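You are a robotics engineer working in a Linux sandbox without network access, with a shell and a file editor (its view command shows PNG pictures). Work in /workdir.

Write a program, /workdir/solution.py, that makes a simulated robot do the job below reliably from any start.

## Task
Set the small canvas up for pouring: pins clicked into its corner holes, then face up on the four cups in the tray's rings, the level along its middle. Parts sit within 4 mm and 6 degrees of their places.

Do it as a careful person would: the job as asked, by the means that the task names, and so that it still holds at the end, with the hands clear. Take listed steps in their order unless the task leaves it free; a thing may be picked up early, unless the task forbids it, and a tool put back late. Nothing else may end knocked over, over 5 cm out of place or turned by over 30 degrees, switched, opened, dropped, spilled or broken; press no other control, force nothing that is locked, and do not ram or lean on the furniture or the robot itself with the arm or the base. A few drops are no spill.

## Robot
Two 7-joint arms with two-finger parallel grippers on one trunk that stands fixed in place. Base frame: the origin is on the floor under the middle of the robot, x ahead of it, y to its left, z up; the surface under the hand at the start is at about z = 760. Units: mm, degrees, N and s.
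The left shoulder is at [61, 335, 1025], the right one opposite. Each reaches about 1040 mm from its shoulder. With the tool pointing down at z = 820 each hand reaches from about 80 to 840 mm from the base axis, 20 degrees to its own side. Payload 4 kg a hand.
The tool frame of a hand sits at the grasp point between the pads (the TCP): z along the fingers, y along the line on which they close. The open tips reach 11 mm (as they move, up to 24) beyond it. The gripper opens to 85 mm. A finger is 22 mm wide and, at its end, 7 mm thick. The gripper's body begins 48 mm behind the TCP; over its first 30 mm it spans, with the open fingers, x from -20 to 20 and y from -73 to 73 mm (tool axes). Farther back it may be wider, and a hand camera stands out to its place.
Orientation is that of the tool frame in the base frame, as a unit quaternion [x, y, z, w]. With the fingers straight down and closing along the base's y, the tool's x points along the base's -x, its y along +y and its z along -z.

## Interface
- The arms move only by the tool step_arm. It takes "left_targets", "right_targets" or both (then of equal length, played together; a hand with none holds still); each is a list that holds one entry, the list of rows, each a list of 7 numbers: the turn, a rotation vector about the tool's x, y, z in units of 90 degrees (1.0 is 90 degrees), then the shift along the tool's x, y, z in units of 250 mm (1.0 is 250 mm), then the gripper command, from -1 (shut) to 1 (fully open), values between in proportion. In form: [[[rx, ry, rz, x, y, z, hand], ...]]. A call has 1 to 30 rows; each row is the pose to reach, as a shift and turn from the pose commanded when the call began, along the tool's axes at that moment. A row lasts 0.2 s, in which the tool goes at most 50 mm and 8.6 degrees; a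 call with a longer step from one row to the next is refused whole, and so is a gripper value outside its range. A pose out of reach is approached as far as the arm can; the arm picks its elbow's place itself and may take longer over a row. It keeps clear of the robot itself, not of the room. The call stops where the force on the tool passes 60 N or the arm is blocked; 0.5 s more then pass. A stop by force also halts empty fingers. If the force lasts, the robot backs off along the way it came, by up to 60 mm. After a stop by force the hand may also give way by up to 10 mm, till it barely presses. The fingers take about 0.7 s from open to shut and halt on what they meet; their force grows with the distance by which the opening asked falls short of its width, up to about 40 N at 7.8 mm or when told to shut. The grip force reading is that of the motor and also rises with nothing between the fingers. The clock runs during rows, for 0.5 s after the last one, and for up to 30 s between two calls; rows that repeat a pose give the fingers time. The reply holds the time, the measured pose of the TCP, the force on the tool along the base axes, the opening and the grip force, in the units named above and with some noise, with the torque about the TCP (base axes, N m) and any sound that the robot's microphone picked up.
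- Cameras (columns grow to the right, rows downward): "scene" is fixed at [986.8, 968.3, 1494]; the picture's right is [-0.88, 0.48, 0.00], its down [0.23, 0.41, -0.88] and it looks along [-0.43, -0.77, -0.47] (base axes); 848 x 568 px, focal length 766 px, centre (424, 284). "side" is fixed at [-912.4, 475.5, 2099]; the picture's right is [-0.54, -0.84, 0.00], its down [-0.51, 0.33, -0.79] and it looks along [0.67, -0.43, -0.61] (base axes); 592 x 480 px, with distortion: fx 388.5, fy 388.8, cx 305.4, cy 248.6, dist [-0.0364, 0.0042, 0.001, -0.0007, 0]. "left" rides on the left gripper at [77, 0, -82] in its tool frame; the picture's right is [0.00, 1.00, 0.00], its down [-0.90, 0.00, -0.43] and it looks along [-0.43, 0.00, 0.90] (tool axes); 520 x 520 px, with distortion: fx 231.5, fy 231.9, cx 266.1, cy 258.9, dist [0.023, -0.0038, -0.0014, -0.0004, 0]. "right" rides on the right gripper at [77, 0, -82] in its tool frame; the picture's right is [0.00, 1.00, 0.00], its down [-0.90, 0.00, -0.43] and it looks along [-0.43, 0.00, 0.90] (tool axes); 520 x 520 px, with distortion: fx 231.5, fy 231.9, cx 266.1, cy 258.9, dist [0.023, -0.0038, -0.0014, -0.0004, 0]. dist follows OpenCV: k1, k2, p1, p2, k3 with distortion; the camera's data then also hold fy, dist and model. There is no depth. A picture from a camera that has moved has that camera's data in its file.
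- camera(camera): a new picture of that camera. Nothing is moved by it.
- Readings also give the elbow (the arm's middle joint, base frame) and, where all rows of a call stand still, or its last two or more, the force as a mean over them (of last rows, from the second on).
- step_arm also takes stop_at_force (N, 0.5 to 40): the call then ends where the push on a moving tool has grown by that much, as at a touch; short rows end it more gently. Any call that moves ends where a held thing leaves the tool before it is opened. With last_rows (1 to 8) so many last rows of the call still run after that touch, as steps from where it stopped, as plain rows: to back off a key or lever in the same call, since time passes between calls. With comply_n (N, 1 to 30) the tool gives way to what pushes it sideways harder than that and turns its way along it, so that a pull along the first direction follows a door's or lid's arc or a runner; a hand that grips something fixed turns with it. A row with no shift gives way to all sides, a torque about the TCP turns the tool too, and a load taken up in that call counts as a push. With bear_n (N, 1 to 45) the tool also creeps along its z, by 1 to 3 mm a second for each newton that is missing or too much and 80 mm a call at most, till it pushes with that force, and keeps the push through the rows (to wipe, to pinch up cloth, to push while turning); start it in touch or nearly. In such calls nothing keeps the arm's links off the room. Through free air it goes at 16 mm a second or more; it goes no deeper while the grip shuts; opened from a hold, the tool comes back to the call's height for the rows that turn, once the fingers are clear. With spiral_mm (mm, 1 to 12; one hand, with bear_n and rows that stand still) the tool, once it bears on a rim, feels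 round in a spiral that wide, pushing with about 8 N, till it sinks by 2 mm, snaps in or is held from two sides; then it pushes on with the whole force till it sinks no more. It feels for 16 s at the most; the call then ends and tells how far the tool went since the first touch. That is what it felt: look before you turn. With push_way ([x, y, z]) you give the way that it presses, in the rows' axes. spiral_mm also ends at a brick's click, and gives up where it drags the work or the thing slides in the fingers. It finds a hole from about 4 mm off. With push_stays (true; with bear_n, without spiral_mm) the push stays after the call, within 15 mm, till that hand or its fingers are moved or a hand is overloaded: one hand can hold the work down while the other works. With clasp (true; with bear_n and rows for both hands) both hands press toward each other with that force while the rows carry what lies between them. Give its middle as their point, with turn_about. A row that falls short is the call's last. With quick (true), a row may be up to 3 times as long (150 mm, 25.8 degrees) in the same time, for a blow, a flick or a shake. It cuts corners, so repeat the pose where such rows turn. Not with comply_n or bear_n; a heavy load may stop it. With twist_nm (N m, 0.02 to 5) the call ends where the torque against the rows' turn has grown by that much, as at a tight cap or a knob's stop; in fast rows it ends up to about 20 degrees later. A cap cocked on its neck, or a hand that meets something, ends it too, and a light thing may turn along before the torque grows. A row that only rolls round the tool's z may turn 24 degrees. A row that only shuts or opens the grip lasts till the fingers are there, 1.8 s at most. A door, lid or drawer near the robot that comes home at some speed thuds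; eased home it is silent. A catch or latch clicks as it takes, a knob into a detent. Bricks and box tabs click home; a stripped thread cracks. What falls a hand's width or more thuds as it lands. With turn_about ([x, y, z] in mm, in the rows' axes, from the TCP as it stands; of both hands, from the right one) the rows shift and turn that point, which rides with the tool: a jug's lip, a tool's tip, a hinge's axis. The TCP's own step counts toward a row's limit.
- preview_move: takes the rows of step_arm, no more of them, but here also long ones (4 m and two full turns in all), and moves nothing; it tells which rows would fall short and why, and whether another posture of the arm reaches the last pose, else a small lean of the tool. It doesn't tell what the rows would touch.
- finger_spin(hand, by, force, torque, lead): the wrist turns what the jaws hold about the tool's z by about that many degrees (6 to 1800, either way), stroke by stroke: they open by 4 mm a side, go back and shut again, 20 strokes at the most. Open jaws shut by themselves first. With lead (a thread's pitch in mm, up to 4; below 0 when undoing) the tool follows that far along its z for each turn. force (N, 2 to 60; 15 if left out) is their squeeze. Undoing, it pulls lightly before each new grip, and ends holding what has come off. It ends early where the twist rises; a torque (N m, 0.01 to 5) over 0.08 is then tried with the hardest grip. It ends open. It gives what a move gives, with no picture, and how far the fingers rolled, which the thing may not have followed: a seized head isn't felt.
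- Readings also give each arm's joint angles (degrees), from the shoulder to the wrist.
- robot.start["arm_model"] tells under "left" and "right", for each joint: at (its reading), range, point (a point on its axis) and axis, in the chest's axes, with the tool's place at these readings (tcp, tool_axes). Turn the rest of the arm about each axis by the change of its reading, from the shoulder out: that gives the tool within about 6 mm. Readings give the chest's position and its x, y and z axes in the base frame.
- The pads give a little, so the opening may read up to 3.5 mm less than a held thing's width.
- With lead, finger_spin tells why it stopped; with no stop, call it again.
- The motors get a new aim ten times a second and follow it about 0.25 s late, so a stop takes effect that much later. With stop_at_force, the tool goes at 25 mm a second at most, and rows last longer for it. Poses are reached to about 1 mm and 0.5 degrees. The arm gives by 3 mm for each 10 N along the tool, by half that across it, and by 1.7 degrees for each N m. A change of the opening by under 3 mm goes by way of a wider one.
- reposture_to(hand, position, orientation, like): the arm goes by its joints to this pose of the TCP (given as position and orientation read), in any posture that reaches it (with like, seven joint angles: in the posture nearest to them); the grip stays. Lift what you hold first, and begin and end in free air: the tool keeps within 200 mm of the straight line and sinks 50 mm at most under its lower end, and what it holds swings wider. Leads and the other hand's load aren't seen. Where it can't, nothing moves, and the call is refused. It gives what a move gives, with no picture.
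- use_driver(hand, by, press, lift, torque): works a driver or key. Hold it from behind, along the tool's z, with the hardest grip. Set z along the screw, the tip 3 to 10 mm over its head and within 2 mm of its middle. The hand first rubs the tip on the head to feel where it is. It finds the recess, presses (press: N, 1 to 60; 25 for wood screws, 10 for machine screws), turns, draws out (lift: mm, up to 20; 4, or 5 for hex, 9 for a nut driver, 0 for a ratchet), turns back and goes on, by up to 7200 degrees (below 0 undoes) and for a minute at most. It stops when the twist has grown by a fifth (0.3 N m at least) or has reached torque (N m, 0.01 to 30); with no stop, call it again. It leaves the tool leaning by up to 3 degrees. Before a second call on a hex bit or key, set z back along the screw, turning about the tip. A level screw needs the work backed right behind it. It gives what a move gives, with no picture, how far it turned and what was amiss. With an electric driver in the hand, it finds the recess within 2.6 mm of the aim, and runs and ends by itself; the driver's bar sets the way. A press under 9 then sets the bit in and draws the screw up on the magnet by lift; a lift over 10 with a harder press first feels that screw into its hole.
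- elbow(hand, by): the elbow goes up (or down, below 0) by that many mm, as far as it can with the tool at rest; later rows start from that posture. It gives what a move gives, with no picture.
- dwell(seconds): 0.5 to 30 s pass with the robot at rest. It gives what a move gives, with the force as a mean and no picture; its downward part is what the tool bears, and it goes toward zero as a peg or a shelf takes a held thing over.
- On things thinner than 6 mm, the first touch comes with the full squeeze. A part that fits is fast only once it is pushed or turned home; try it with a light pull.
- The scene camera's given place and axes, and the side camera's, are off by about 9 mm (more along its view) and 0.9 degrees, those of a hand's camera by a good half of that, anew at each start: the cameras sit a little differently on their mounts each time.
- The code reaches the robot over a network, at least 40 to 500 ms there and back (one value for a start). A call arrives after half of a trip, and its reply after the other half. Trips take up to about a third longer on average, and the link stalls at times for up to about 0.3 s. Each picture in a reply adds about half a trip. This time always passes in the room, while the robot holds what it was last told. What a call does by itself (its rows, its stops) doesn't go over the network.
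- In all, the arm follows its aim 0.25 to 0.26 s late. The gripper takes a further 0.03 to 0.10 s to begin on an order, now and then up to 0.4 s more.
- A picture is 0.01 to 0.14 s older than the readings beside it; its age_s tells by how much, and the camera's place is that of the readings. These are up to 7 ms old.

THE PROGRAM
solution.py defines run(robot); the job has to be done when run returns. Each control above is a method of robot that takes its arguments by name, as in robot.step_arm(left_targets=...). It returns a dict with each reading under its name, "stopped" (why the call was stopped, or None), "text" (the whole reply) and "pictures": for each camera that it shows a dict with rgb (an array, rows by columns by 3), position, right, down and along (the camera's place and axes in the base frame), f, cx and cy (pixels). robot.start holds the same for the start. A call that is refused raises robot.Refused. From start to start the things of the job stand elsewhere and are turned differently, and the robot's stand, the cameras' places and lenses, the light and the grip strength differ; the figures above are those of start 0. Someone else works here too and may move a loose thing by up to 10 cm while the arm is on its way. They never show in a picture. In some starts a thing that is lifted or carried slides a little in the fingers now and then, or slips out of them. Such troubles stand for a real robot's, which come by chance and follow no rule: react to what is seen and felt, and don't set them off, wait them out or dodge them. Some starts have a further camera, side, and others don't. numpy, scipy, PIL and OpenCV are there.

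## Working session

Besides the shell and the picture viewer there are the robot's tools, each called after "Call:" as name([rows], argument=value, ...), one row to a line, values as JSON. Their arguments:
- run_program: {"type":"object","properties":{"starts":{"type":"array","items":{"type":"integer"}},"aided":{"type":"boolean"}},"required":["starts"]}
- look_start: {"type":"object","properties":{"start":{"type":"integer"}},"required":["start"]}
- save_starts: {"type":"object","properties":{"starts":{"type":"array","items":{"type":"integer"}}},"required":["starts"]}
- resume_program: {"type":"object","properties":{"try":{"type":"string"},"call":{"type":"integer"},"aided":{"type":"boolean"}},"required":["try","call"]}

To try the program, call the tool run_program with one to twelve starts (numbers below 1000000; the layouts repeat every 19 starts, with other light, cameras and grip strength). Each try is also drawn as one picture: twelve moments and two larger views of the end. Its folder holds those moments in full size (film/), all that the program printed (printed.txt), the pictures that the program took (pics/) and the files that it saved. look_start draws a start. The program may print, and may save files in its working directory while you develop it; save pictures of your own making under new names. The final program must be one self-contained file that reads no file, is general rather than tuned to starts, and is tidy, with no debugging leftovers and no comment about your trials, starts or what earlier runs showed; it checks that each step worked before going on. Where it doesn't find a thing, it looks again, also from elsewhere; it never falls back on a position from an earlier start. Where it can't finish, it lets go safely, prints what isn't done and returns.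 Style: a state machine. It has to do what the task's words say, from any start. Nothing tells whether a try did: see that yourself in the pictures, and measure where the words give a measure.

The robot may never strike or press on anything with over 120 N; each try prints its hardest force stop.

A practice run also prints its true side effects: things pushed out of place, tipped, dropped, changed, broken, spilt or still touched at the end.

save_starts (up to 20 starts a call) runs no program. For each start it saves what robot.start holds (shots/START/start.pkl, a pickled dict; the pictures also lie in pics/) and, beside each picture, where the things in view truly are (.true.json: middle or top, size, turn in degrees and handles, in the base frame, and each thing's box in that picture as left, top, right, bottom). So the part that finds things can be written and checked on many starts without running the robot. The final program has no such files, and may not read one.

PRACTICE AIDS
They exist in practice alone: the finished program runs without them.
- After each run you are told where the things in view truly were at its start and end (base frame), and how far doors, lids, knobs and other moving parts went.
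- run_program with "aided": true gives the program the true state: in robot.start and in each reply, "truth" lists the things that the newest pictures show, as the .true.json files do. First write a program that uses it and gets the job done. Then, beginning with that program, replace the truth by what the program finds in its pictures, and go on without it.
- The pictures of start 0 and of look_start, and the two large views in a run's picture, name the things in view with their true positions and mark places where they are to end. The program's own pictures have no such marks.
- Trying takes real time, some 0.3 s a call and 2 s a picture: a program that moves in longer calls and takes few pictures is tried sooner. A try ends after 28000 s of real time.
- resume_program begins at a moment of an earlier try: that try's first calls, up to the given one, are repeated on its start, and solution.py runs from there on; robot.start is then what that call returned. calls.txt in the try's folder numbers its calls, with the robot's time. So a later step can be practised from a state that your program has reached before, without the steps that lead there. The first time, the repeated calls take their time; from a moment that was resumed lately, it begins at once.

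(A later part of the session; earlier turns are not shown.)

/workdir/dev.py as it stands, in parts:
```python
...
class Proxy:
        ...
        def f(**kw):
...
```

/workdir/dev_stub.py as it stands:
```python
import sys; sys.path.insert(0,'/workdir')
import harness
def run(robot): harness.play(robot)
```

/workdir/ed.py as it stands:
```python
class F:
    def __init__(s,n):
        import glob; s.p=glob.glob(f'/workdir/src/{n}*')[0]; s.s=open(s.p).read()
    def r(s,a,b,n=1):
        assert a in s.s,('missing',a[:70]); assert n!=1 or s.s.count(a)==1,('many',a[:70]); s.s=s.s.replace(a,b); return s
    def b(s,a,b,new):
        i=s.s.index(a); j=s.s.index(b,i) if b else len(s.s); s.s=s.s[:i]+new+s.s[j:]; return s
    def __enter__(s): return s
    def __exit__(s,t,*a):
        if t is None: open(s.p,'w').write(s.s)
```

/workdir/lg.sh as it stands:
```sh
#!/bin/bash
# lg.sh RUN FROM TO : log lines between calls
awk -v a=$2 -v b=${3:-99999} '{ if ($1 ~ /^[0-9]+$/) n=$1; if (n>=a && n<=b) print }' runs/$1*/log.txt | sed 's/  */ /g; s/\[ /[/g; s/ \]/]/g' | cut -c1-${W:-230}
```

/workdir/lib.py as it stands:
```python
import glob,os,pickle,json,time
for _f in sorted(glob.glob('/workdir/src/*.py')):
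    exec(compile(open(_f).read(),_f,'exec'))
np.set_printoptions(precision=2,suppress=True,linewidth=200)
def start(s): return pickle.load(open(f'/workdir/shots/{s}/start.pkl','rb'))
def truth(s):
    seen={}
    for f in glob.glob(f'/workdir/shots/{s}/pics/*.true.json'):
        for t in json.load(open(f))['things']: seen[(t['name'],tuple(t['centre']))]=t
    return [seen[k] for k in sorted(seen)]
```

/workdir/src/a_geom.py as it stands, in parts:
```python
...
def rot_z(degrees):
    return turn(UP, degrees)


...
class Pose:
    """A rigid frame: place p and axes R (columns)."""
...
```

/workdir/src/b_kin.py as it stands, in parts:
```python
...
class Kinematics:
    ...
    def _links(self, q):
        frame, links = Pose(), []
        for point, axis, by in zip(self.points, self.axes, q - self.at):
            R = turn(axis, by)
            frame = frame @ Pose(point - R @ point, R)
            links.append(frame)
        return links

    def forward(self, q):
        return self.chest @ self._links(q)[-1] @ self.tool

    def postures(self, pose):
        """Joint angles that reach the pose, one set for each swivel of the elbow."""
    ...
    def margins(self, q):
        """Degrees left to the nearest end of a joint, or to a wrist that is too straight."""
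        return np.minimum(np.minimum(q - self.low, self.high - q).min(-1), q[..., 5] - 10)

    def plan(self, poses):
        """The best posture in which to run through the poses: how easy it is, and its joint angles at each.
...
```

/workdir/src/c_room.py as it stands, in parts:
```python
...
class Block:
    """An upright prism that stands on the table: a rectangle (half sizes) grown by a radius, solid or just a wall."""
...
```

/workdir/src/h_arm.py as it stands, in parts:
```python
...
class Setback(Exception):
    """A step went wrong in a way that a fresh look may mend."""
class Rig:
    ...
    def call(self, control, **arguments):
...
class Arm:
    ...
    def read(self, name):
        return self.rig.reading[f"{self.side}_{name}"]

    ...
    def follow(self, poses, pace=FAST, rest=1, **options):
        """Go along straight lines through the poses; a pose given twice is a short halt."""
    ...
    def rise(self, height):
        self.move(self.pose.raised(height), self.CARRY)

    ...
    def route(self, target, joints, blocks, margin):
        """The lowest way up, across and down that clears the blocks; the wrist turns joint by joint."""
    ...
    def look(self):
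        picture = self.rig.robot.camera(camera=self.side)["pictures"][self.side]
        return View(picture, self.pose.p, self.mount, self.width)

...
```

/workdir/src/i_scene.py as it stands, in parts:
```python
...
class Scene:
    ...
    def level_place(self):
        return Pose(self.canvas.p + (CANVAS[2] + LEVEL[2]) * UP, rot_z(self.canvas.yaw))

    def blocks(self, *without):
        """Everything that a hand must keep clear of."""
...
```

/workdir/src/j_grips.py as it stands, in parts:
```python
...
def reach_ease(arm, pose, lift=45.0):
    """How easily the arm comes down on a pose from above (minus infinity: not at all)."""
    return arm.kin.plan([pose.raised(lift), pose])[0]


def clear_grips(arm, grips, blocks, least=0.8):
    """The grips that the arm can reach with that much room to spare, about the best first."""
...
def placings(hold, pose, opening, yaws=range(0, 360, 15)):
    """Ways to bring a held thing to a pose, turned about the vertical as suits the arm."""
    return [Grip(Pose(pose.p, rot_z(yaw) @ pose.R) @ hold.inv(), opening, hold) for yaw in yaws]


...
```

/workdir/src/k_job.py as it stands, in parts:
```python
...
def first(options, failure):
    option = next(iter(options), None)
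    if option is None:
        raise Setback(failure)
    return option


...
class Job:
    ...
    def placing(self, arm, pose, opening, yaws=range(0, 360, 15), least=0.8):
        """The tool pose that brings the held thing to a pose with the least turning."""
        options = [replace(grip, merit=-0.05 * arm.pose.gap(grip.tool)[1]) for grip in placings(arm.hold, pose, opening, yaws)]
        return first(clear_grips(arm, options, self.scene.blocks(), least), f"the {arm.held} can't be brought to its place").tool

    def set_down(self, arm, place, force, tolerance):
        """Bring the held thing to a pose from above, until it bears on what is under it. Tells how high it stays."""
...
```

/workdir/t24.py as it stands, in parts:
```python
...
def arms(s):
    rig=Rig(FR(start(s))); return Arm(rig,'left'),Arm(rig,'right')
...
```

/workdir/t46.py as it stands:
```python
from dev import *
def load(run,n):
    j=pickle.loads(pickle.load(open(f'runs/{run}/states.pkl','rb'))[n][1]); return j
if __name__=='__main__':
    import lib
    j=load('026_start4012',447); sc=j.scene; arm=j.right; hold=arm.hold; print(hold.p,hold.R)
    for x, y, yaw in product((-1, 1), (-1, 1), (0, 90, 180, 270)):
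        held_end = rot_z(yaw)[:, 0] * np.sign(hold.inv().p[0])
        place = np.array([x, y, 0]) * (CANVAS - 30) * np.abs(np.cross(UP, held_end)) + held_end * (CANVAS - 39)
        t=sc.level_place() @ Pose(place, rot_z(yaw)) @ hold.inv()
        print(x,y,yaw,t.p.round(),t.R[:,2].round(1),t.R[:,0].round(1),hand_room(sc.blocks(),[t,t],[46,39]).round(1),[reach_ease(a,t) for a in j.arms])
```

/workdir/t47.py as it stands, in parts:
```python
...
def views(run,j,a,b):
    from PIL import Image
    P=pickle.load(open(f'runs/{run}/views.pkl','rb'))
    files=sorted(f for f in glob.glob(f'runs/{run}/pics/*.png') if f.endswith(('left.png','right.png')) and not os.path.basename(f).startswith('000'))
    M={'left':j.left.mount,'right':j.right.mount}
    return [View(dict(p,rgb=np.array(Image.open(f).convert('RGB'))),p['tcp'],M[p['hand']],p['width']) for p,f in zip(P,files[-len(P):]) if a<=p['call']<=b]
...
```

```bash
cd /workdir && W=150 ./lg.sh 027_start21 150 175 | grep -v -E "camera|T held" | head -30; grep -B3 -A4 -E "REFUSED| repo " runs/027_start24/log.txt | sed 's/  */ /g' | cut -c1-150; python - <<'EOF'
from t24 import *
L,R=arms(2); print(L.kin.low,L.kin.high,L.kin.signs,L.kin.hand_length,L.kin.upper,L.kin.fore)
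j=L.kin.plan([L.home])[1][0]; print(j)
for q in ([-68,45,-107,97,-137,-97,142],[-56,55,-94,109,-92,-35,138],[-143,-14,-113,96,-13,79,32]):
    q=np.array(q,float)
    for s in np.linspace(0,1,6):
        x=q+s*(j-q); P=L.kin.forward(x); el=(L.kin.chest@L.kin._links(x)[2]).out(L.kin.points[3]); print(x.round(),P.p.round(),P.R[:,2].round(1),'elbow',el.round())
    print()
EOF
```

```text
150 step l 6 t410 [398.2 409.6 1060.] yaw0 z0 F [-0.1 -0.2 -0.2] w 16.4 35.2 [-140 -14 -110 96 -13 79 32] 
REFUSED reposture_to it found no way there; nothing moved
151 step l 9 t412 [528.4 410.3 1061.4] yaw-0 z0 F [-0.4 -0.3 0.] w 16.4 34.7 [-158 -33 -117 73 -30 90 37] 
152 step l 2 t413 [528.4 410.3 1061.2] yaw-0 z0 F [-0. 0.1 0.2] w 16.4 35.3 [-158 -33 -117 73 -29 90 37] 
REFUSED reposture_to it found no way there; nothing moved
153 step l 11 t416 [401.2 410. 1059.2] yaw0 z0 F [-0.4 0.7 -0.6] w 16.4 34.5 [-138 -18 -103 96 -17 80 37] 
REFUSED reposture_to it found no way there; nothing moved
154 step l 10 t419 [480.8 379.5 1059.1] yaw0 z5 F [0.4 -0.2 0.1] w 16.4 34.9 [-141 -24 -108 89 -26 79 35] 
156 step l 2 t420 [480.5 379.5 1060.7] yaw0 z5 F [-0.7 -0.8 -0.5] w 16.4 35.0 [-141 -24 -108 89 -26 79 35] 
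REFUSED reposture_to it found no way there; nothing moved
157 step l 9 t423 [399.8 411.5 1060.6] yaw-0 z0 F [0.7 0.3 0.3] w 16.4 34.9 [-137 -18 -102 96 -18 81 38] 
REFUSED reposture_to it found no way there; nothing moved
158 step l 18 t427 [630.6 379.8 1059.3] yaw0 z8 F [-0. -0.2 0.3] w 16.4 34.4 [-160 -41 -116 61 -41 89 32] 
160 step l 2 t428 [631.4 379.1 1059.5] yaw0 z8 F [0.6 -0.3 -1.] w 16.4 34.9 [-160 -42 -116 61 -41 89 31] 
REFUSED reposture_to it found no way there; nothing moved
161 step l 14 t432 [398.7 411.1 1059.5] yaw0 z0 F [0.3 -0.4 0.2] w 16.4 34.9 [-135 -20 -98 96 -20 81 40] 
REFUSED reposture_to it found no way there; nothing moved
162 step l 14 t436 [523.6 258.3 1060.3] yaw2 z23 F [0.3 0.3 -0.1] w 16.4 34.9 [-128 -21 -106 97 -42 67 32] 
163 step l 14 t439 [629.5 128. 1060.5] yaw-0 z8 F [-0.2 -0.2 -0.] w 16.4 34.5 [-138 -47 -114 52 -44 94 5] 
165 step l 2 t440 [629.4 128. 1060.6] yaw-0 z8 F [-0. -0.1 -0.] w 16.4 35.0 [-138 -47 -114 52 -44 94 5] 
REFUSED reposture_to it found no way there; nothing moved
166 step l 21 t445 [400.1 409.4 1060.2] yaw0 z0 F [-1.2 -0.5 -0.4] w 16.4 34.6 [-136 -19 -100 96 -18 81 38] 
REFUSED reposture_to it found no way there; nothing moved
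167 step l 16 t449 [479.2 128.3 1058.8] yaw-0 z5 F [-0. -0.1 0.3] w 16.4 35.3 [-112 -34 -104 81 -33 84 5] 
169 step l 2 t450 [479.5 129.4 1061.5] yaw-0 z5 F [0.1 0.1 0.5] w 16.4 34.9 [-112 -33 -104 81 -33 85 5] 
REFUSED reposture_to it found no way there; nothing moved
170 step l 15 t454 [399.5 409.7 1059.2] yaw-0 z0 F [-0.8 -0.4 -0.1] w 16.4 34.7 [-68 17 -70 96 16 79 -4] 
171 repo l 0 t458 [399.8 410.1 1060.] yaw-0 z0 F [0.8 -0.9 0.3] w 16.4 35.2 [-16 6 -2 97 0 77 13] 
172 step l 7 t460 [530.1 409.2 1060.1] yaw-0 z0 F [-0.9 -0.3 -0.1] w 16.4 35.4 [-10 23 0 75 0 82 10] 
173 step r 4 t462 [479.8 -380.4 1059.1] yaw0 z5 F [0.6 0.3 0.1] w 85.3 0.1 [-7 12 0 90 0 73 8] 
98 step l 18 t238 [673.1 432.8 906.1] yaw-12 z46 F [-0.6 0.9 0.7] w 16.6 44.1 [-45 44 -26 94 -47 34 86] 
99 step l 18 t243 [713. 435.1 846.9] yaw0 z55 F [-0. 0.3 -0.1] w 16.6 43.4 [-55 74 -70 112 -34 -46 88] 
100 step l 10 t246 [ 717.1 436.1 1059.3] yaw0 z55 F [-0.3 0.1 -0.2] w 16.6 44.6 [-59 44 -75 101 -84 -30 116] 
REFUSED reposture_to it found no way there; nothing moved
101 step l 15 t250 [ 600.7 426.3 1059.3] yaw-14 z60 F [0.4 0.2 0.1] w 16.6 43.1 [-78 30 -61 114 -64 21 104] 
102 step l 14 t254 [ 494.5 418.1 1060.5] yaw-20 z34 F [-0.7 0.1 -0.1] w 16.6 43.8 [-67 14 -41 102 -27 57 64] 
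103 step l 14 t258 [ 396.8 410.6 1060.7] yaw-0 z0 F [-0.6 0.2 -0.2] w 16.6 44.2 [-45 8 -36 97 5 77 8] 
104 repo l 0 t260 [ 399.9 410.3 1060.6] yaw-0 z0 F [ 0.3 -0.4 -0.3] w 16.6 43.4 [-13 6 1 97 0 77 14] 
105 step l 17 t265 [521.4 419.9 993.4] yaw-7 z44 F [ 0. -0.6 -1.5] w 16.6 43.8 [-39 31 -3 92 -42 76 70] 
106 step l 16 t269 [634.8 429.9 933.6] yaw10 z58 F [-0.8 -0.3 -0.2] w 16.6 44.1 [-45 39 -15 109 -85 43 114] 
107 step l 16 t273 [713. 436.3 847.2] yaw0 z55 F [ 0.1 0.2 -0.3] w 16.6 43.8 [ -4 46 16 114 -151 40 156] 
108 camera left #31 SEAT_PIN
[-175. -126. -175.    2. -175. -117. -175.] [175. 126. 175. 145. 175. 117. 175.] [-1.  1.  1.  1.  1.  1.  1.] 309.50000883180724 420.79822608309587 314.33347668040847
[-13.24   5.95   0.    97.66   0.01  76.4   13.22]
[ -68.   45. -107.   97. -137.  -97.  142.] [ 396.  408. 1059.] [-0.  0. -1.] elbow [ 157.  607. 1327.]
[ -57.   37.  -86.   97. -110.  -62.  116.] [ 616.  431. 1074.] [ 0.6  0.2 -0.8] elbow [ 186.  545. 1364.]
[-46.  29. -64.  97. -82. -28.  90.] [ 741.  374. 1162.] [ 0.9  0.1 -0.4] elbow [ 193.  481. 1394.]
[-35.  22. -43.  97. -55.   7.  65.] [ 728.  265. 1168.] [ 0.9 -0.3 -0.4] elbow [ 179.  423. 1418.]
[-24.  14. -21.  98. -27.  42.  39.] [ 602.  270. 1083.] [ 0.5 -0.3 -0.8] elbow [ 147.  375. 1434.]
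[-13.   6.   0.  98.   0.  76.  13.] [ 400.  409. 1060.] [-0.  0. -1.] elbow [ 101.  345. 1443.]

[-56.  55. -94. 109. -92. -35. 138.] [ 649.  249. 1053.] [ 0.7 -0.4 -0.6] elbow [ 241.  620. 1271.]
[-47.  45. -75. 107. -74. -13. 113.] [ 689.  200. 1066.] [ 0.7 -0.5 -0.5] elbow [ 252.  554. 1326.]
[-39.  35. -56. 104. -55.  10.  88.] [ 668.  162. 1056.] [ 0.6 -0.6 -0.5] elbow [ 241.  487. 1371.]
[-30.  26. -38. 102. -37.  32.  63.] [ 606.  182. 1025.] [ 0.4 -0.6 -0.7] elbow [ 210.  426. 1406.]
[-22.  16. -19. 100. -18.  54.  38.] [ 519.  277. 1015.] [ 0.2 -0.3 -0.9] elbow [ 162.  377. 1430.]
[-13.   6.   0.  98.   0.  76.  13.] [ 400.  409. 1060.] [-0.  0. -1.] elbow [ 101.  345. 1443.]

[-143.  -14. -113.   96.  -13.   79.   32.] [ 401.  411. 1059.] [-0. -0. -1.] elbow [ 137.  254. 1432.]
[-117.  -10.  -90.   96.  -10.   78.   28.] [ 391.  405. 1094.] [ 0.1  0.  -1. ] elbow [  86.  254. 1438.]
[-91.  -6. -68.  97.  -8.  78.  24.] [ 384.  407. 1112.] [ 0.1  0.  -1. ] elbow [  52.  280. 1443.]
[-65.  -2. -45.  97.  -5.  77.  21.] [ 384.  411. 1108.] [ 0.1 -0.  -1. ] elbow [  45.  316. 1445.]
[-39.   2. -23.  97.  -3.  77.  17.] [ 391.  413. 1088.] [ 0.1 -0.  -1. ] elbow [  66.  342. 1446.]
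[-13.   6.   0.  98.   0.  76.  13.] [ 400.  409. 1060.] [-0.  0. -1.] elbow [ 101.  345. 1443.]
```

```bash
cd /workdir && python - <<'EOF'
from ed import F
with F('h') as f:
    f.b('        joints = postures[0]\n        for _ in range(3):','    def look(self)','''        for attempt in range(3):
            if attempt or abs(self.joints[0]) > 100 or self.joints[5] < 0 and self.held != "canvas":
                self.untwist(blocks)
            self.follow(self.route(target, postures[0], blocks, margin), self.CARRY if self.held else self.FAST, rest)
            distance, angle = self.pose.gap(target)
            if distance < 8 and angle < 2 and self.kin.leeway(self.joints) > 4:
                return
        raise Setback(f"the {self.side} arm fell short of {np.round(target.p)}")

    def untwist(self, blocks):
        """Go home, joint by joint and in short hops, into the plain elbow-up posture."""
        plain = self.kin.plan([self.home])[1][0]
        self.rise(max(0.0, self.home.p[2] - self.pose.p[2]))
        hops = np.linspace(self.joints, plain, int(np.abs(plain - self.joints).max() / 35) + 2)[1:]
        try:
            for joints in hops:
                pose = self.kin.forward(joints)
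                self.rig.call("reposture_to", hand=self.side, position=pose.p.tolist(),
                              orientation=Rotation.from_matrix(pose.R).as_quat().tolist(), like=joints.tolist())
        except Setback:
            self.follow(self.route(self.home, plain, blocks, 30), self.CARRY)

''')
with F('b') as f:
    f.b('    def margins','    def plan','''    def leeway(self, q):
        """Degrees left to the nearest end of a joint."""
        return np.minimum(q - self.low, self.high - q).min(-1)

''')
    f.r("margins = self.margins(sets).min(0)","margins = np.minimum(self.leeway(sets), sets[..., 5] - 10).min(0)")
EOF
cat > solution.py <<'EOF'
import sys; sys.path.insert(0,'/workdir')
from dev import *
def run(robot):
    px=Proxy(robot); 
    if 'arm_model' not in px.start: px.start=dict(start(2),**robot.start)
    a=Arm(Rig(px),'left'); a.opening=0; print(a.joints)
    a.untwist([Block([600, 0], 0, [500, 900], 900)]); print(open('log.txt').read())
EOF
grep -n "" runs/027_start21/calls.txt | sed -n '74,80p'; grep -c . runs/027_start21/calls.txt; sed -n '150,175p' runs/027_start21/calls.txt | cut -c1-80 | head -30
```

```text
74:74 170.2 s step_arm
75:75 173.8 s step_arm
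76:76 176.4 s step_arm
77:77 180.5 s step_arm
78:78 184.3 s step_arm
79:79 188.1 s step_arm
80:80 191.7 s step_arm
512
150 409.5 s step_arm
151 412.1 s step_arm
152 413.1 s step_arm
153 416.1 s step_arm
154 418.9 s step_arm
155 419.0 s camera
156 420.1 s step_arm
157 422.7 s step_arm
158 427.1 s step_arm
159 427.2 s camera
160 428.3 s step_arm
161 431.9 s step_arm
162 435.5 s step_arm
163 438.9 s step_arm
164 439.0 s camera
165 440.1 s step_arm
166 445.1 s step_arm
167 449.1 s step_arm
168 449.2 s camera
169 450.3 s step_arm
170 454.4 s step_arm
171 458.3 s reposture_to
172 460.4 s step_arm
173 461.8 s step_arm
174 462.0 s camera
175 463.9 s step_arm
```

Call:
resume_program(try="027_start21", call=79, aided=true)

```text
start 21: the program ran to its end; ended at 202 s after 6 calls; force stops 0; side effects: push pin is still touched; picture: runs/028_start21/film.png
truly, at the start (base frame, mm): drip tray middle [570.0, 0.0, 776.0], turned -90.0 degrees; riser cup middle [560.0, -219.0, 793.0], turned -177.0 degrees; riser cup middle [575.0, -308.0, 793.0], turned 93.0 degrees; riser cup middle [693.0, -300.0, 793.0], turned 80.0 degrees; riser cup middle [588.0, -405.0, 790.0], turned -9.0 degrees; small canvas middle [629.0, 285.0, 777.0], turned -82.0 degrees; pocket level middle [433.0, -301.0, 783.0], turned -82.0 degrees; giant push pin middle [355.0, 207.0, 771.0], turned -121.0 degrees; giant push pin middle [400.0, 114.0, 777.0], turned -147.0 degrees; giant push pin middle [396.0, 28.0, 777.0], turned -108.0 degrees; giant push pin middle [405.0, 405.0, 769.0], turned -109.0 degrees; blue work board middle [535.0, 0.0, 764.0], turned -90.0 degrees; cork block middle [435.0, 260.0, 776.0], turned -90.0 degrees; teal paint bottle middle [824.0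, 92.0, 870.0], turned -91.0 degrees; gold paint bottle middle [823.0, 47.0, 870.0], turned -91.0 degrees; cream paint bottle middle [824.0, 3.0, 870.0], turned -91.0 degrees
truly, at the end (base frame, mm): drip tray middle [570.0, 0.0, 776.0], turned -90.0 degrees; riser cup middle [560.0, -219.0, 793.0], turned -177.0 degrees; riser cup middle [575.0, -308.0, 793.0], turned 93.0 degrees; riser cup middle [693.0, -300.0, 793.0], turned 80.0 degrees; riser cup middle [588.0, -405.0, 790.0], turned -9.0 degrees; small canvas middle [629.0, 285.0, 777.0], turned -82.0 degrees; pocket level middle [433.0, -301.0, 783.0], turned -82.0 degrees; giant push pin middle [355.0, 207.0, 771.0], turned -121.0 degrees; giant push pin middle [400.0, 114.0, 777.0], turned -147.0 degrees; giant push pin middle [396.0, 412.0, 1032.0], turned 90.0 degrees; giant push pin middle [405.0, 405.0, 769.0], turned -109.0 degrees; cork block middle [435.0, 260.0, 776.0], turned -90.0 degrees; pour stand leaflet middle [540.0, 673.0, 893.0], turned -60.0 degrees; paint cup middle [710.0, -575.0, 816.0], turned -70.0 degrees
truly, parts that move: teal paint bottle nozzle turns from 0 (shut) to 180 (open) degrees: 0 at the start, 0 to 0 on the way, 0 at the end
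[ -68.    44.6 -106.5   96.6 -137.   -96.9  141.4]
1 step l 2 t188 [ 398.2  409.9 1059.8] yaw0 z0 F [-0.4 -0.3  0.1] w 17.0 34.8 [ -68   45 -106   97 -137  -97  141]  
2 repo l 0 t190 [ 617.3  434.7 1075.4] yaw20 z37 F [-0.3  0.2 -0.5] w 17.0 34.7 [ -57   36  -84   97 -111  -61  117]  
3 repo l 0 t193 [ 741.4  376.7 1164.1] yaw24 z64 F [-0.3  0.5  0.4] w 17.0 34.7 [-44  28 -60  97 -84 -26  91]  
REFUSED reposture_to it found no way there; nothing moved
4 step l 20 t198 [ 560.6  395.4 1109. ] yaw-11 z53 F [-0.4  0.   0.6] w 17.0 34.1 [-87  22 -72 107 -34  35  64]  
5 step l 19 t202 [ 401.3  411.4 1058.1] yaw-0 z0 F [ 0.4 -0.4 -0.2] w 17.0 34.9 [-56  11 -51  96   9  77   4]
```

Call:
resume_program(try="027_start21", call=75, aided=true)

```text
start 21: the program ran to its end; ended at 185 s after 5 calls; force stops 0; side effects: push pin is still touched; picture: runs/029_start21/film.png
truly, at the start (base frame, mm): drip tray middle [570.0, 0.0, 776.0], turned -90.0 degrees; riser cup middle [560.0, -219.0, 793.0], turned -177.0 degrees; riser cup middle [575.0, -308.0, 793.0], turned 93.0 degrees; riser cup middle [693.0, -300.0, 793.0], turned 80.0 degrees; riser cup middle [588.0, -405.0, 790.0], turned -9.0 degrees; small canvas middle [629.0, 285.0, 777.0], turned -82.0 degrees; pocket level middle [433.0, -301.0, 783.0], turned -82.0 degrees; giant push pin middle [355.0, 207.0, 771.0], turned -121.0 degrees; giant push pin middle [400.0, 114.0, 777.0], turned -147.0 degrees; giant push pin middle [396.0, 28.0, 777.0], turned -108.0 degrees; giant push pin middle [405.0, 405.0, 769.0], turned -109.0 degrees; blue work board middle [535.0, 0.0, 764.0], turned -90.0 degrees; cork block middle [435.0, 260.0, 776.0], turned -90.0 degrees; teal paint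 bottle middle [824.0, 92.0, 870.0], turned -91.0 degrees; gold paint bottle middle [823.0, 47.0, 870.0], turned -91.0 degrees; cream paint bottle middle [824.0, 3.0, 870.0], turned -91.0 degrees
truly, at the end (base frame, mm): drip tray middle [570.0, 0.0, 776.0], turned -90.0 degrees; riser cup middle [560.0, -219.0, 793.0], turned -177.0 degrees; riser cup middle [575.0, -308.0, 793.0], turned 93.0 degrees; riser cup middle [693.0, -300.0, 793.0], turned 80.0 degrees; riser cup middle [588.0, -405.0, 790.0], turned -9.0 degrees; small canvas middle [629.0, 285.0, 777.0], turned -82.0 degrees; pocket level middle [433.0, -301.0, 783.0], turned -82.0 degrees; giant push pin middle [355.0, 207.0, 771.0], turned -121.0 degrees; giant push pin middle [400.0, 114.0, 777.0], turned -147.0 degrees; giant push pin middle [396.0, 409.0, 1034.0], turned 91.0 degrees; giant push pin middle [405.0, 405.0, 769.0], turned -109.0 degrees; cork block middle [435.0, 260.0, 776.0], turned -90.0 degrees; pour stand leaflet middle [540.0, 673.0, 893.0], turned -60.0 degrees; paint cup middle [710.0, -575.0, 816.0], turned -70.0 degrees
truly, parts that move: teal paint bottle nozzle turns from 0 (shut) to 180 (open) degrees: 0 at the start, 0 to 0 on the way, 0 at the end
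[-50.   83.6 -80.4 120.3 -40.7 -43.1 113.7]
1 step l 10 t175 [ 649.   238.8 1060.8] yaw-30 z55 F [ 0.1  1.1 -0.1] w 16.7 34.2 [-55  54 -94 109 -91 -35 138]  
2 repo l 0 t177 [ 686.1  177.5 1071.6] yaw-29 z63 F [-0.2  0.6 -0.4] w 16.7 34.6 [-45  42 -71 106 -70  -8 108]  
3 repo l 0 t180 [ 638.3  156.8 1042.8] yaw-32 z54 F [ 0.6  0.1 -0.7] w 16.7 34.4 [-35  31 -48 103 -44  21  74]  
4 repo l 0 t182 [ 541.9  245.3 1014.5] yaw-26 z29 F [-0.2 -0.1  0.3] w 16.7 34.1 [-25  18 -25 100 -22  48  44]  
5 repo l 0 t185 [ 400.6  408.8 1059.9] yaw0 z0 F [ 0.4 -0.4 -0.3] w 16.7 34.9 [-16   6  -3  98   0  76  13]
```

Call:
resume_program(try="027_start21", call=147, aided=true)

```text
start 21: the program ran to its end; ended at 410 s after 6 calls; force stops 0; side effects: push pin is still touched; picture: runs/030_start21/film.png
truly, at the start (base frame, mm): drip tray middle [570.0, 0.0, 776.0], turned -90.0 degrees; riser cup middle [560.0, -219.0, 793.0], turned -177.0 degrees; riser cup middle [575.0, -308.0, 793.0], turned 93.0 degrees; riser cup middle [693.0, -300.0, 793.0], turned 80.0 degrees; riser cup middle [588.0, -405.0, 790.0], turned -9.0 degrees; small canvas middle [629.0, 285.0, 777.0], turned -82.0 degrees; pocket level middle [433.0, -301.0, 783.0], turned -82.0 degrees; giant push pin middle [355.0, 207.0, 771.0], turned -121.0 degrees; giant push pin middle [400.0, 114.0, 777.0], turned -147.0 degrees; giant push pin middle [396.0, 28.0, 777.0], turned -108.0 degrees; giant push pin middle [405.0, 405.0, 769.0], turned -109.0 degrees; blue work board middle [535.0, 0.0, 764.0], turned -90.0 degrees; cork block middle [435.0, 260.0, 776.0], turned -90.0 degrees; teal paint bottle middle [824.0, 92.0, 870.0], turned -91.0 degrees; gold paint bottle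 middle [823.0, 47.0, 870.0], turned -91.0 degrees; cream paint bottle middle [824.0, 3.0, 870.0], turned -91.0 degrees
truly, at the end (base frame, mm): drip tray middle [570.0, 0.0, 776.0], turned -90.0 degrees; riser cup middle [560.0, -219.0, 793.0], turned -177.0 degrees; riser cup middle [575.0, -308.0, 793.0], turned 93.0 degrees; riser cup middle [693.0, -300.0, 793.0], turned 80.0 degrees; riser cup middle [588.0, -405.0, 790.0], turned -9.0 degrees; small canvas middle [629.0, 285.0, 777.0], turned -82.0 degrees; pocket level middle [433.0, -301.0, 783.0], turned -82.0 degrees; giant push pin middle [355.0, 207.0, 771.0], turned -121.0 degrees; giant push pin middle [400.0, 114.0, 777.0], turned -147.0 degrees; giant push pin middle [396.0, 409.0, 1034.0], turned 92.0 degrees; giant push pin middle [405.0, 405.0, 769.0], turned -109.0 degrees; cork block middle [435.0, 260.0, 776.0], turned -90.0 degrees; pour stand leaflet middle [540.0, 673.0, 893.0], turned -60.0 degrees; paint cup middle [710.0, -575.0, 816.0], turned -70.0 degrees
truly, parts that move: teal paint bottle nozzle turns from 0 (shut) to 180 (open) degrees: 0 at the start, 0 to 0 on the way, 0 at the end
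[-166.8  -29.6 -116.3   81.1  -37.1   96.1    4. ]
1 step l 2 t400 [ 478.2  421.  1060.3] yaw44 z15 F [-0.2 -0.1  0. ] w 17.0 34.8 [-167  -30 -116   81  -37   96    4]  
2 repo l 0 t402 [ 445.3  384.4 1124.3] yaw35 z7 F [-0.3  0.2 -0.5] w 17.0 34.7 [-136  -23  -92   84  -30   93    6]  
3 repo l 0 t404 [ 407.4  378.3 1165.2] yaw27 z12 F [ 0.4 -0.8 -0.2] w 17.0 35.1 [-103  -13  -71   88  -20   87    5]  
4 repo l 0 t406 [ 386.7  394.  1164.7] yaw19 z14 F [-0.7  0.3 -0.6] w 17.0 34.7 [-72  -8 -45  91 -14  84   9]  
5 repo l 0 t408 [ 389.3  409.1 1122.7] yaw10 z9 F [ 0.4 -0.3  0.2] w 17.0 35.1 [-46  -1 -25  94  -7  80  11]  
6 repo l 0 t410 [ 400.5  409.2 1060.3] yaw0 z0 F [-0.2  0.  -0.2] w 17.0 34.5 [-13   6   0  98   0  76  13]
```

```bash
cd /workdir && python - <<'EOF'
from ed import F
with F('h') as f:
    f.b('        hops = np.linspace(self.joints','    def look(self)','''        for joints in np.linspace(self.joints, plain, int(np.abs(plain - self.joints).max() / 35) + 2)[1:]:
            pose = self.kin.forward(joints)
            with suppress(Setback):         # a hop that ends with the wrist straight may be refused
                self.rig.call("reposture_to", hand=self.side, position=pose.p.tolist(),
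                              orientation=Rotation.from_matrix(pose.R).as_quat().tolist(), like=joints.tolist())
        if self.pose.gap(self.home)[0] > 30:
            self.follow(self.route(self.home, plain, blocks, 30), self.CARRY)

''')
with F('00') as f:
    f.r("from dataclasses","from contextlib import suppress\nfrom dataclasses")
EOF
cp dev_stub.py solution.py
W=170 ./lg.sh 027_start24 378 408 | grep -v -E "camera" | tail -32;  W=170 ./lg.sh 027_start31 397 411 | grep -v camera | tail -14
python - <<'EOF'
from t46 import *
import glob
for d in sorted(glob.glob('runs/027*')):
    P=pickle.load(open(d+'/views.pkl','rb')); T={}
    for p in P[-3:]:
        for t in p['truth']: T[t['name']]=t
    g=lambda n:np.array(T[n]['centre'])
    S=pickle.load(open(d+'/states.pkl','rb')); j=pickle.loads(S[max(S)][1]); sc=j.scene
    print(d[-7:],'canvas-tray',(g('small canvas')-g('drip tray')).round(1),'level-canvas',(g('pocket level')-g('small canvas')).round(1),'| est err tray',(sc.tray.p-g('drip tray')).round(1),'canvas',(sc.canvas.p-g('small canvas')).round(1),'level',(sc.level.p-g('pocket level')).round(1))
EOF
```

```text
 > fit level_shape from <506.3 -287.9 783.4 y10.2 e0.2 z0.2> [<506.1 -287.6 783.4 y10.2 e0.2 z0.2> 0.50]
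384 step r 5 t904 [509.9 -286.7 811.3] yaw10 z10 F [0.4 -0.2 0.3] w 42.0 0.1 [15 42 15 93 -11 56 14] 
385 step r 2 t905 [511.3 -286.9 810.5] yaw10 z10 F [-0.2 0.5 0.6] w 42.0 0.0 [15 43 15 93 -11 56 14] 
386 step r 2 t907 [510.4 -287.1 810.4] yaw10 z10 F [-0.5 -0.5 -1.2] w 42.0 0.0 [15 42 15 93 -11 56 15] 
387 step r 3 t908 [510. -287.7 797.1] yaw10 z10 F [-0.8 -0.5 -0.2] w 42.0 0.0 [15 44 15 94 -11 54 14] 
388 step r 3 t910 [510. -287.6 797.3] yaw10 z10 F [0.1 0.1 0.1] w 17.9 43.8 [15 44 15 94 -11 54 14] 
389 step r 2 t912 [508.8 -287.6 822.5] yaw10 z10 F [0.1 -0.5 -0.8] w 17.9 43.8 [15 41 15 93 -10 57 14] 
== 389 LAY_LEVEL real 1380
390 step r 17 t916 [586.5 -134. 926.6] yaw-34 z4 F [0.2 -0.2 -1.] w 17.9 44.4 [31 43 26 67 -20 77 -40] 
391 step r 17 t920 [672. 46.3 916.5] yaw-90 z10 F [-0. 0.2 -1.1] w 17.9 43.8 [33 64 30 25 -36 90 -112] 
 T held level err(own axes) [-0.04 0. -0.59] true yaw/tilt 90.0 0 mine <672.0 50.0 902.6 y-90.4 e0.2 z0.2>
 > refit level_shape from <672.0 50.0 902.6 y-90.4 e0.2 z0.2> [<672.0 50.4 902.7 y-90.5 e0.2 z0.2> 1.00]
393 step r 3 t922 [673.1 45. 902.8] yaw-90 z10 F [0.2 -0.3 -0.4] w 17.9 43.7 [34 64 30 27 -36 88 -111] 
394 step r 2 t924 [671.2 45.3 903.2] yaw-90 z10 F [-0.2 -0.6 -0.4] w 17.9 43.5 [34 64 30 30 -36 86 -110] 
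395 step r 2 t925 [671.5 45. 901.7] yaw-91 z10 F [-0.5 0.9 -0.9] w 17.9 43.5 [34 64 30 28 -36 88 -111] 
396 step r 3 t926 [673. 44.7 893.3] yaw-90 z10 F [-0.2 -0.3 -0.6] w 17.9 43.8 [34 65 30 28 -36 87 -110] 3 : as much as was asked 
397 step r 3 t928 [673. 44.7 893.3] yaw-90 z10 F [0.1 0.2 -0.2] w 40.1 0.0 [34 65 30 28 -36 87 -110] 
398 step r 3 t930 [673. 46. 943.7] yaw-90 z10 F [-0.3 -0.6 0.5] w 40.1 0.1 [31 66 29 16 -36 96 -115] 
== 398 CHECK real 1406
399 step r 14 t934 [532.4 -190.8 1003.4] yaw-52 z10 F [0.5 -0.7 -0.4] w 40.1 0.2 [28 25 27 86 -22 70 -50] 
400 step r 14 t937 [400.8 -412.4 1059.7] yaw-0 z0 F [-0.2 -0.4 0.8] w 40.1 0.1 [10 6 26 98 -3 77 17] 
401 step l 11 t940 [604. 104.9 1016.7] yaw-40 z12 F [0.6 -0.7 -0.3] w 50.6 0.2 [24 31 7 70 -9 67 25] 
403 step l 21 t946 [648. 30.9 1038.3] yaw-140 z25 F [0.4 -0.4 -0.2] w 50.2 0.0 [38 47 -1 42 26 86 100] 
405 step l 11 t950 [692. 170.4 994.6] yaw-100 z25 F [0.4 -0.1 0.3] w 50.2 0.0 [-2 55 -17 35 -11 92 92] 
 > refit canvas_face_shape from <671.6 49.2 854.3 y89.5 e0.0 z179.9> [<671.7 49.1 854.1 y89.5 e0.0 z179.9> 0.97]
 > find_level [<672.7 47.9 879.0 y89.3 e0.1 z1.9> 1.55]
 > find_level [<673.0 48.1 878.8 y89.2 e-0.2 z0.2> 1.71]
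== 406 CHOOSE real 1437
== 406 FINISH real 1437
407 step l 16 t961 [400.2 410.9 1062.6] yaw-0 z0 F [0.5 0.7 -0.6] w 50.5 0.1 [-4 6 11 97 -1 77 15] 
!! The canvas is set up for pouring.
== END 407
402 step r 12 t790 [525.4 -169.8 928.4] yaw80 z25 F [0.1 -0. 0.2] w 36.4 0.1 [37 42 12 72 12 82 50] 
 > find_level [<525.5 -178.5 782.9 y9.4 e-0.4 z0.4> 1.69]
 > find_level [None 0.00]
404 step r 17 t797 [525.5 -178.2 839.5] yaw9 z0 F [0.3 -0.1 -0.3] w 42.6 0.3 [31 38 21 95 -17 50 6] 
 > fit level_shape from <525.5 -178.5 782.9 y9.4 e-0.4 z0.4> [<525.1 -178.8 782.9 y9.3 e-0.4 z0.4> 0.73]
406 step r 5 t799 [525.3 -179.2 808.7] yaw9 z0 F [0.1 -1. 0.8] w 42.6 0.0 [30 41 19 97 -18 45 7] 
407 step r 2 t800 [526. -178.3 808.] yaw9 z0 F [0. 0.4 0.2] w 42.6 0.0 [30 41 19 97 -18 45 7] 
408 step r 3 t802 [524.3 -178.6 794.5] yaw9 z1 F [0.4 0.6 0.7] w 42.6 0.0 [30 43 20 97 -20 44 8] 
409 step r 2 t803 [525.9 -178.6 794.8] yaw9 z0 F [-0.1 -0.4 0.1] w 42.6 0.0 [30 43 20 97 -20 44 8] 
410 step r 3 t804 [525.9 -178.5 794.8] yaw9 z0 F [-0. 0.2 0.1] w 18.0 22.9 [30 43 20 97 -20 44 8] 
411 step r 2 t806 [527.8 -178.5 821.] yaw9 z0 F [-0.4 0.5 0.5] w 18.0 22.2 [31 40 21 96 -18 47 7] 
== 411 LAY_LEVEL real 1313
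!! LAY_LEVEL: the level can't be brought to its place
== 411 RECOVER real 1313
start20 canvas-tray [ 0.  0. 79.] level-canvas [ 2.  1. 24.] | est err tray [ 0.3 -0.1  0. ] canvas [ 0.6  0.1 -0.6] level [-0.3  0.5 -0. ]
start21 canvas-tray [-1.  1. 80.] level-canvas [ 0. -1. 24.] | est err tray [0.1 0.2 0. ] canvas [-0.1  0.4 -0.9] level [ 0.1 -0.1 -0.8]
start22 canvas-tray [ 0.  1. 80.] level-canvas [ 0. -1. 23.] | est err tray [ 0.4 -0.2  0. ] canvas [-0.1 -0.2 -0.8] level [-0.3  0.3  0.6]
start23 canvas-tray [ 0.  0. 79.] level-canvas [ 0.  0. 24.] | est err tray [0.2 0.3 0. ] canvas [-0.3  0.2  0. ] level [0.2 0.3 0.1]
start24 canvas-tray [ 1.  0. 79.] level-canvas [ 2. -2. 24.] | est err tray [ 0.3 -0.3  0. ] canvas [ 0.7 -0.9 -0.9] level [ 0.   0.1 -0.2]
start25 canvas-tray [ 0.  0. 79.] level-canvas [ 1.  0. 24.] | est err tray [0.5 0.3 0. ] canvas [ 0.2 -0.2 -1. ] level [-0.2 -0.1 -0.7]
start26 canvas-tray [ 0.  0. 79.] level-canvas [ 0. -1. 24.] | est err tray [ 0.1 -0.2  0. ] canvas [ 0.1 -0.  -0.9] level [ 0.3  0.8 -0.4]
start27 canvas-tray [ 0.  1. 80.] level-canvas [ 0.  1. 24.] | est err tray [-0.4  0.1  0. ] canvas [ 0.3 -0.3 -0.9] level [ 0.4  0.9 -0.3]
start28 canvas-tray [ 1.  0. 79.] level-canvas [ 1.  1. 24.] | est err tray [ 0.3 -0.7  0. ] canvas [ 0.2 -0.6 -0.3] level [ 0.1 -0.4  0.7]
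start29 canvas-tray [ 0. -1. 79.] level-canvas [ 0.  1. 24.] | est err tray [ 0.6 -0.3  0. ] canvas [ 0.2 -0.1 -0.4] level [-0.7 -0.1 -0. ]
start30 canvas-tray [-1.  0. 79.] level-canvas [ 1.  1. 24.] | est err tray [-0.1 -0.3  0. ] canvas [ 0.7 -0.5 -0.8] level [ 0.5 -0.2  0.3]
start31 canvas-tray [ 0.  0. 79.] level-canvas [ 0.  1. 24.] | est err tray [-0.  -0.1  0. ] canvas [ 0.3  0.2 -0. ] level [0.2 0.5 0.3]
```

```bash
cd /workdir && python - <<'EOF'
from ed import F
with F('j') as f:
    f.r("def clear_grips(arm, grips, blocks, least=0.8):","def clear_grips(arm, grips, blocks, least=0.8, lift=45.0):")
    f.r("reach_ease(arm, grip.tool) if room","reach_ease(arm, grip.tool, lift) if room")
with F('i') as f:
    f.r('''    def level_place(self):
        return Pose(self.canvas.p + (CANVAS[2] + LEVEL[2]) * UP, rot_z(self.canvas.yaw))
''','''    def level_place(self):
        """Along the canvas's middle, which ought to be the tray's too; what is between them is split."""
        middle = (self.canvas.p + self.tray.p)[:2] / 2
        return Pose([*middle, self.canvas.p[2] + CANVAS[2] + LEVEL[2]], rot_z(self.canvas.yaw))
''')
with F('k') as f:
    f.b('    def placing(self','    def set_down','''    def placing(self, arm, pose, opening, yaws=range(0, 360, 15), least=0.3):
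        """The tool pose that brings the held thing to a pose with the least turning."""
        options = [replace(grip, merit=-0.05 * arm.pose.gap(grip.tool)[1])
                   for grip in placings(arm.hold, pose, opening, yaws)]
        grips = clear_grips(arm, options, self.scene.blocks(), least, lift=35)
        return first(grips, f"the {arm.held} can't be brought to its place").tool

''')
    f.r("self.set_down(arm, place, 1.5, 1.4)\n        scene.level","self.set_down(arm, place, 1.5, 1.1)\n        scene.level")
    f.r("return 2.5 if self.visits[state] < 4 else 3.8","return min(2.3 + 0.3 * self.visits[state], 3.8)")
    f.r('''well within what the task allows, unless that keeps failing."""''','''well within what the task allows, but more with each try."""''')
EOF
python -c "import lib"; grep -n "cup_shape, \[2" src/k_job.py
```

```text
498:        require(self.look_at_load(arm, [view], cup_shape, [2, 2, 3, 3, 3, 0], 0.3), "the cup isn't where the fingers took it")
```

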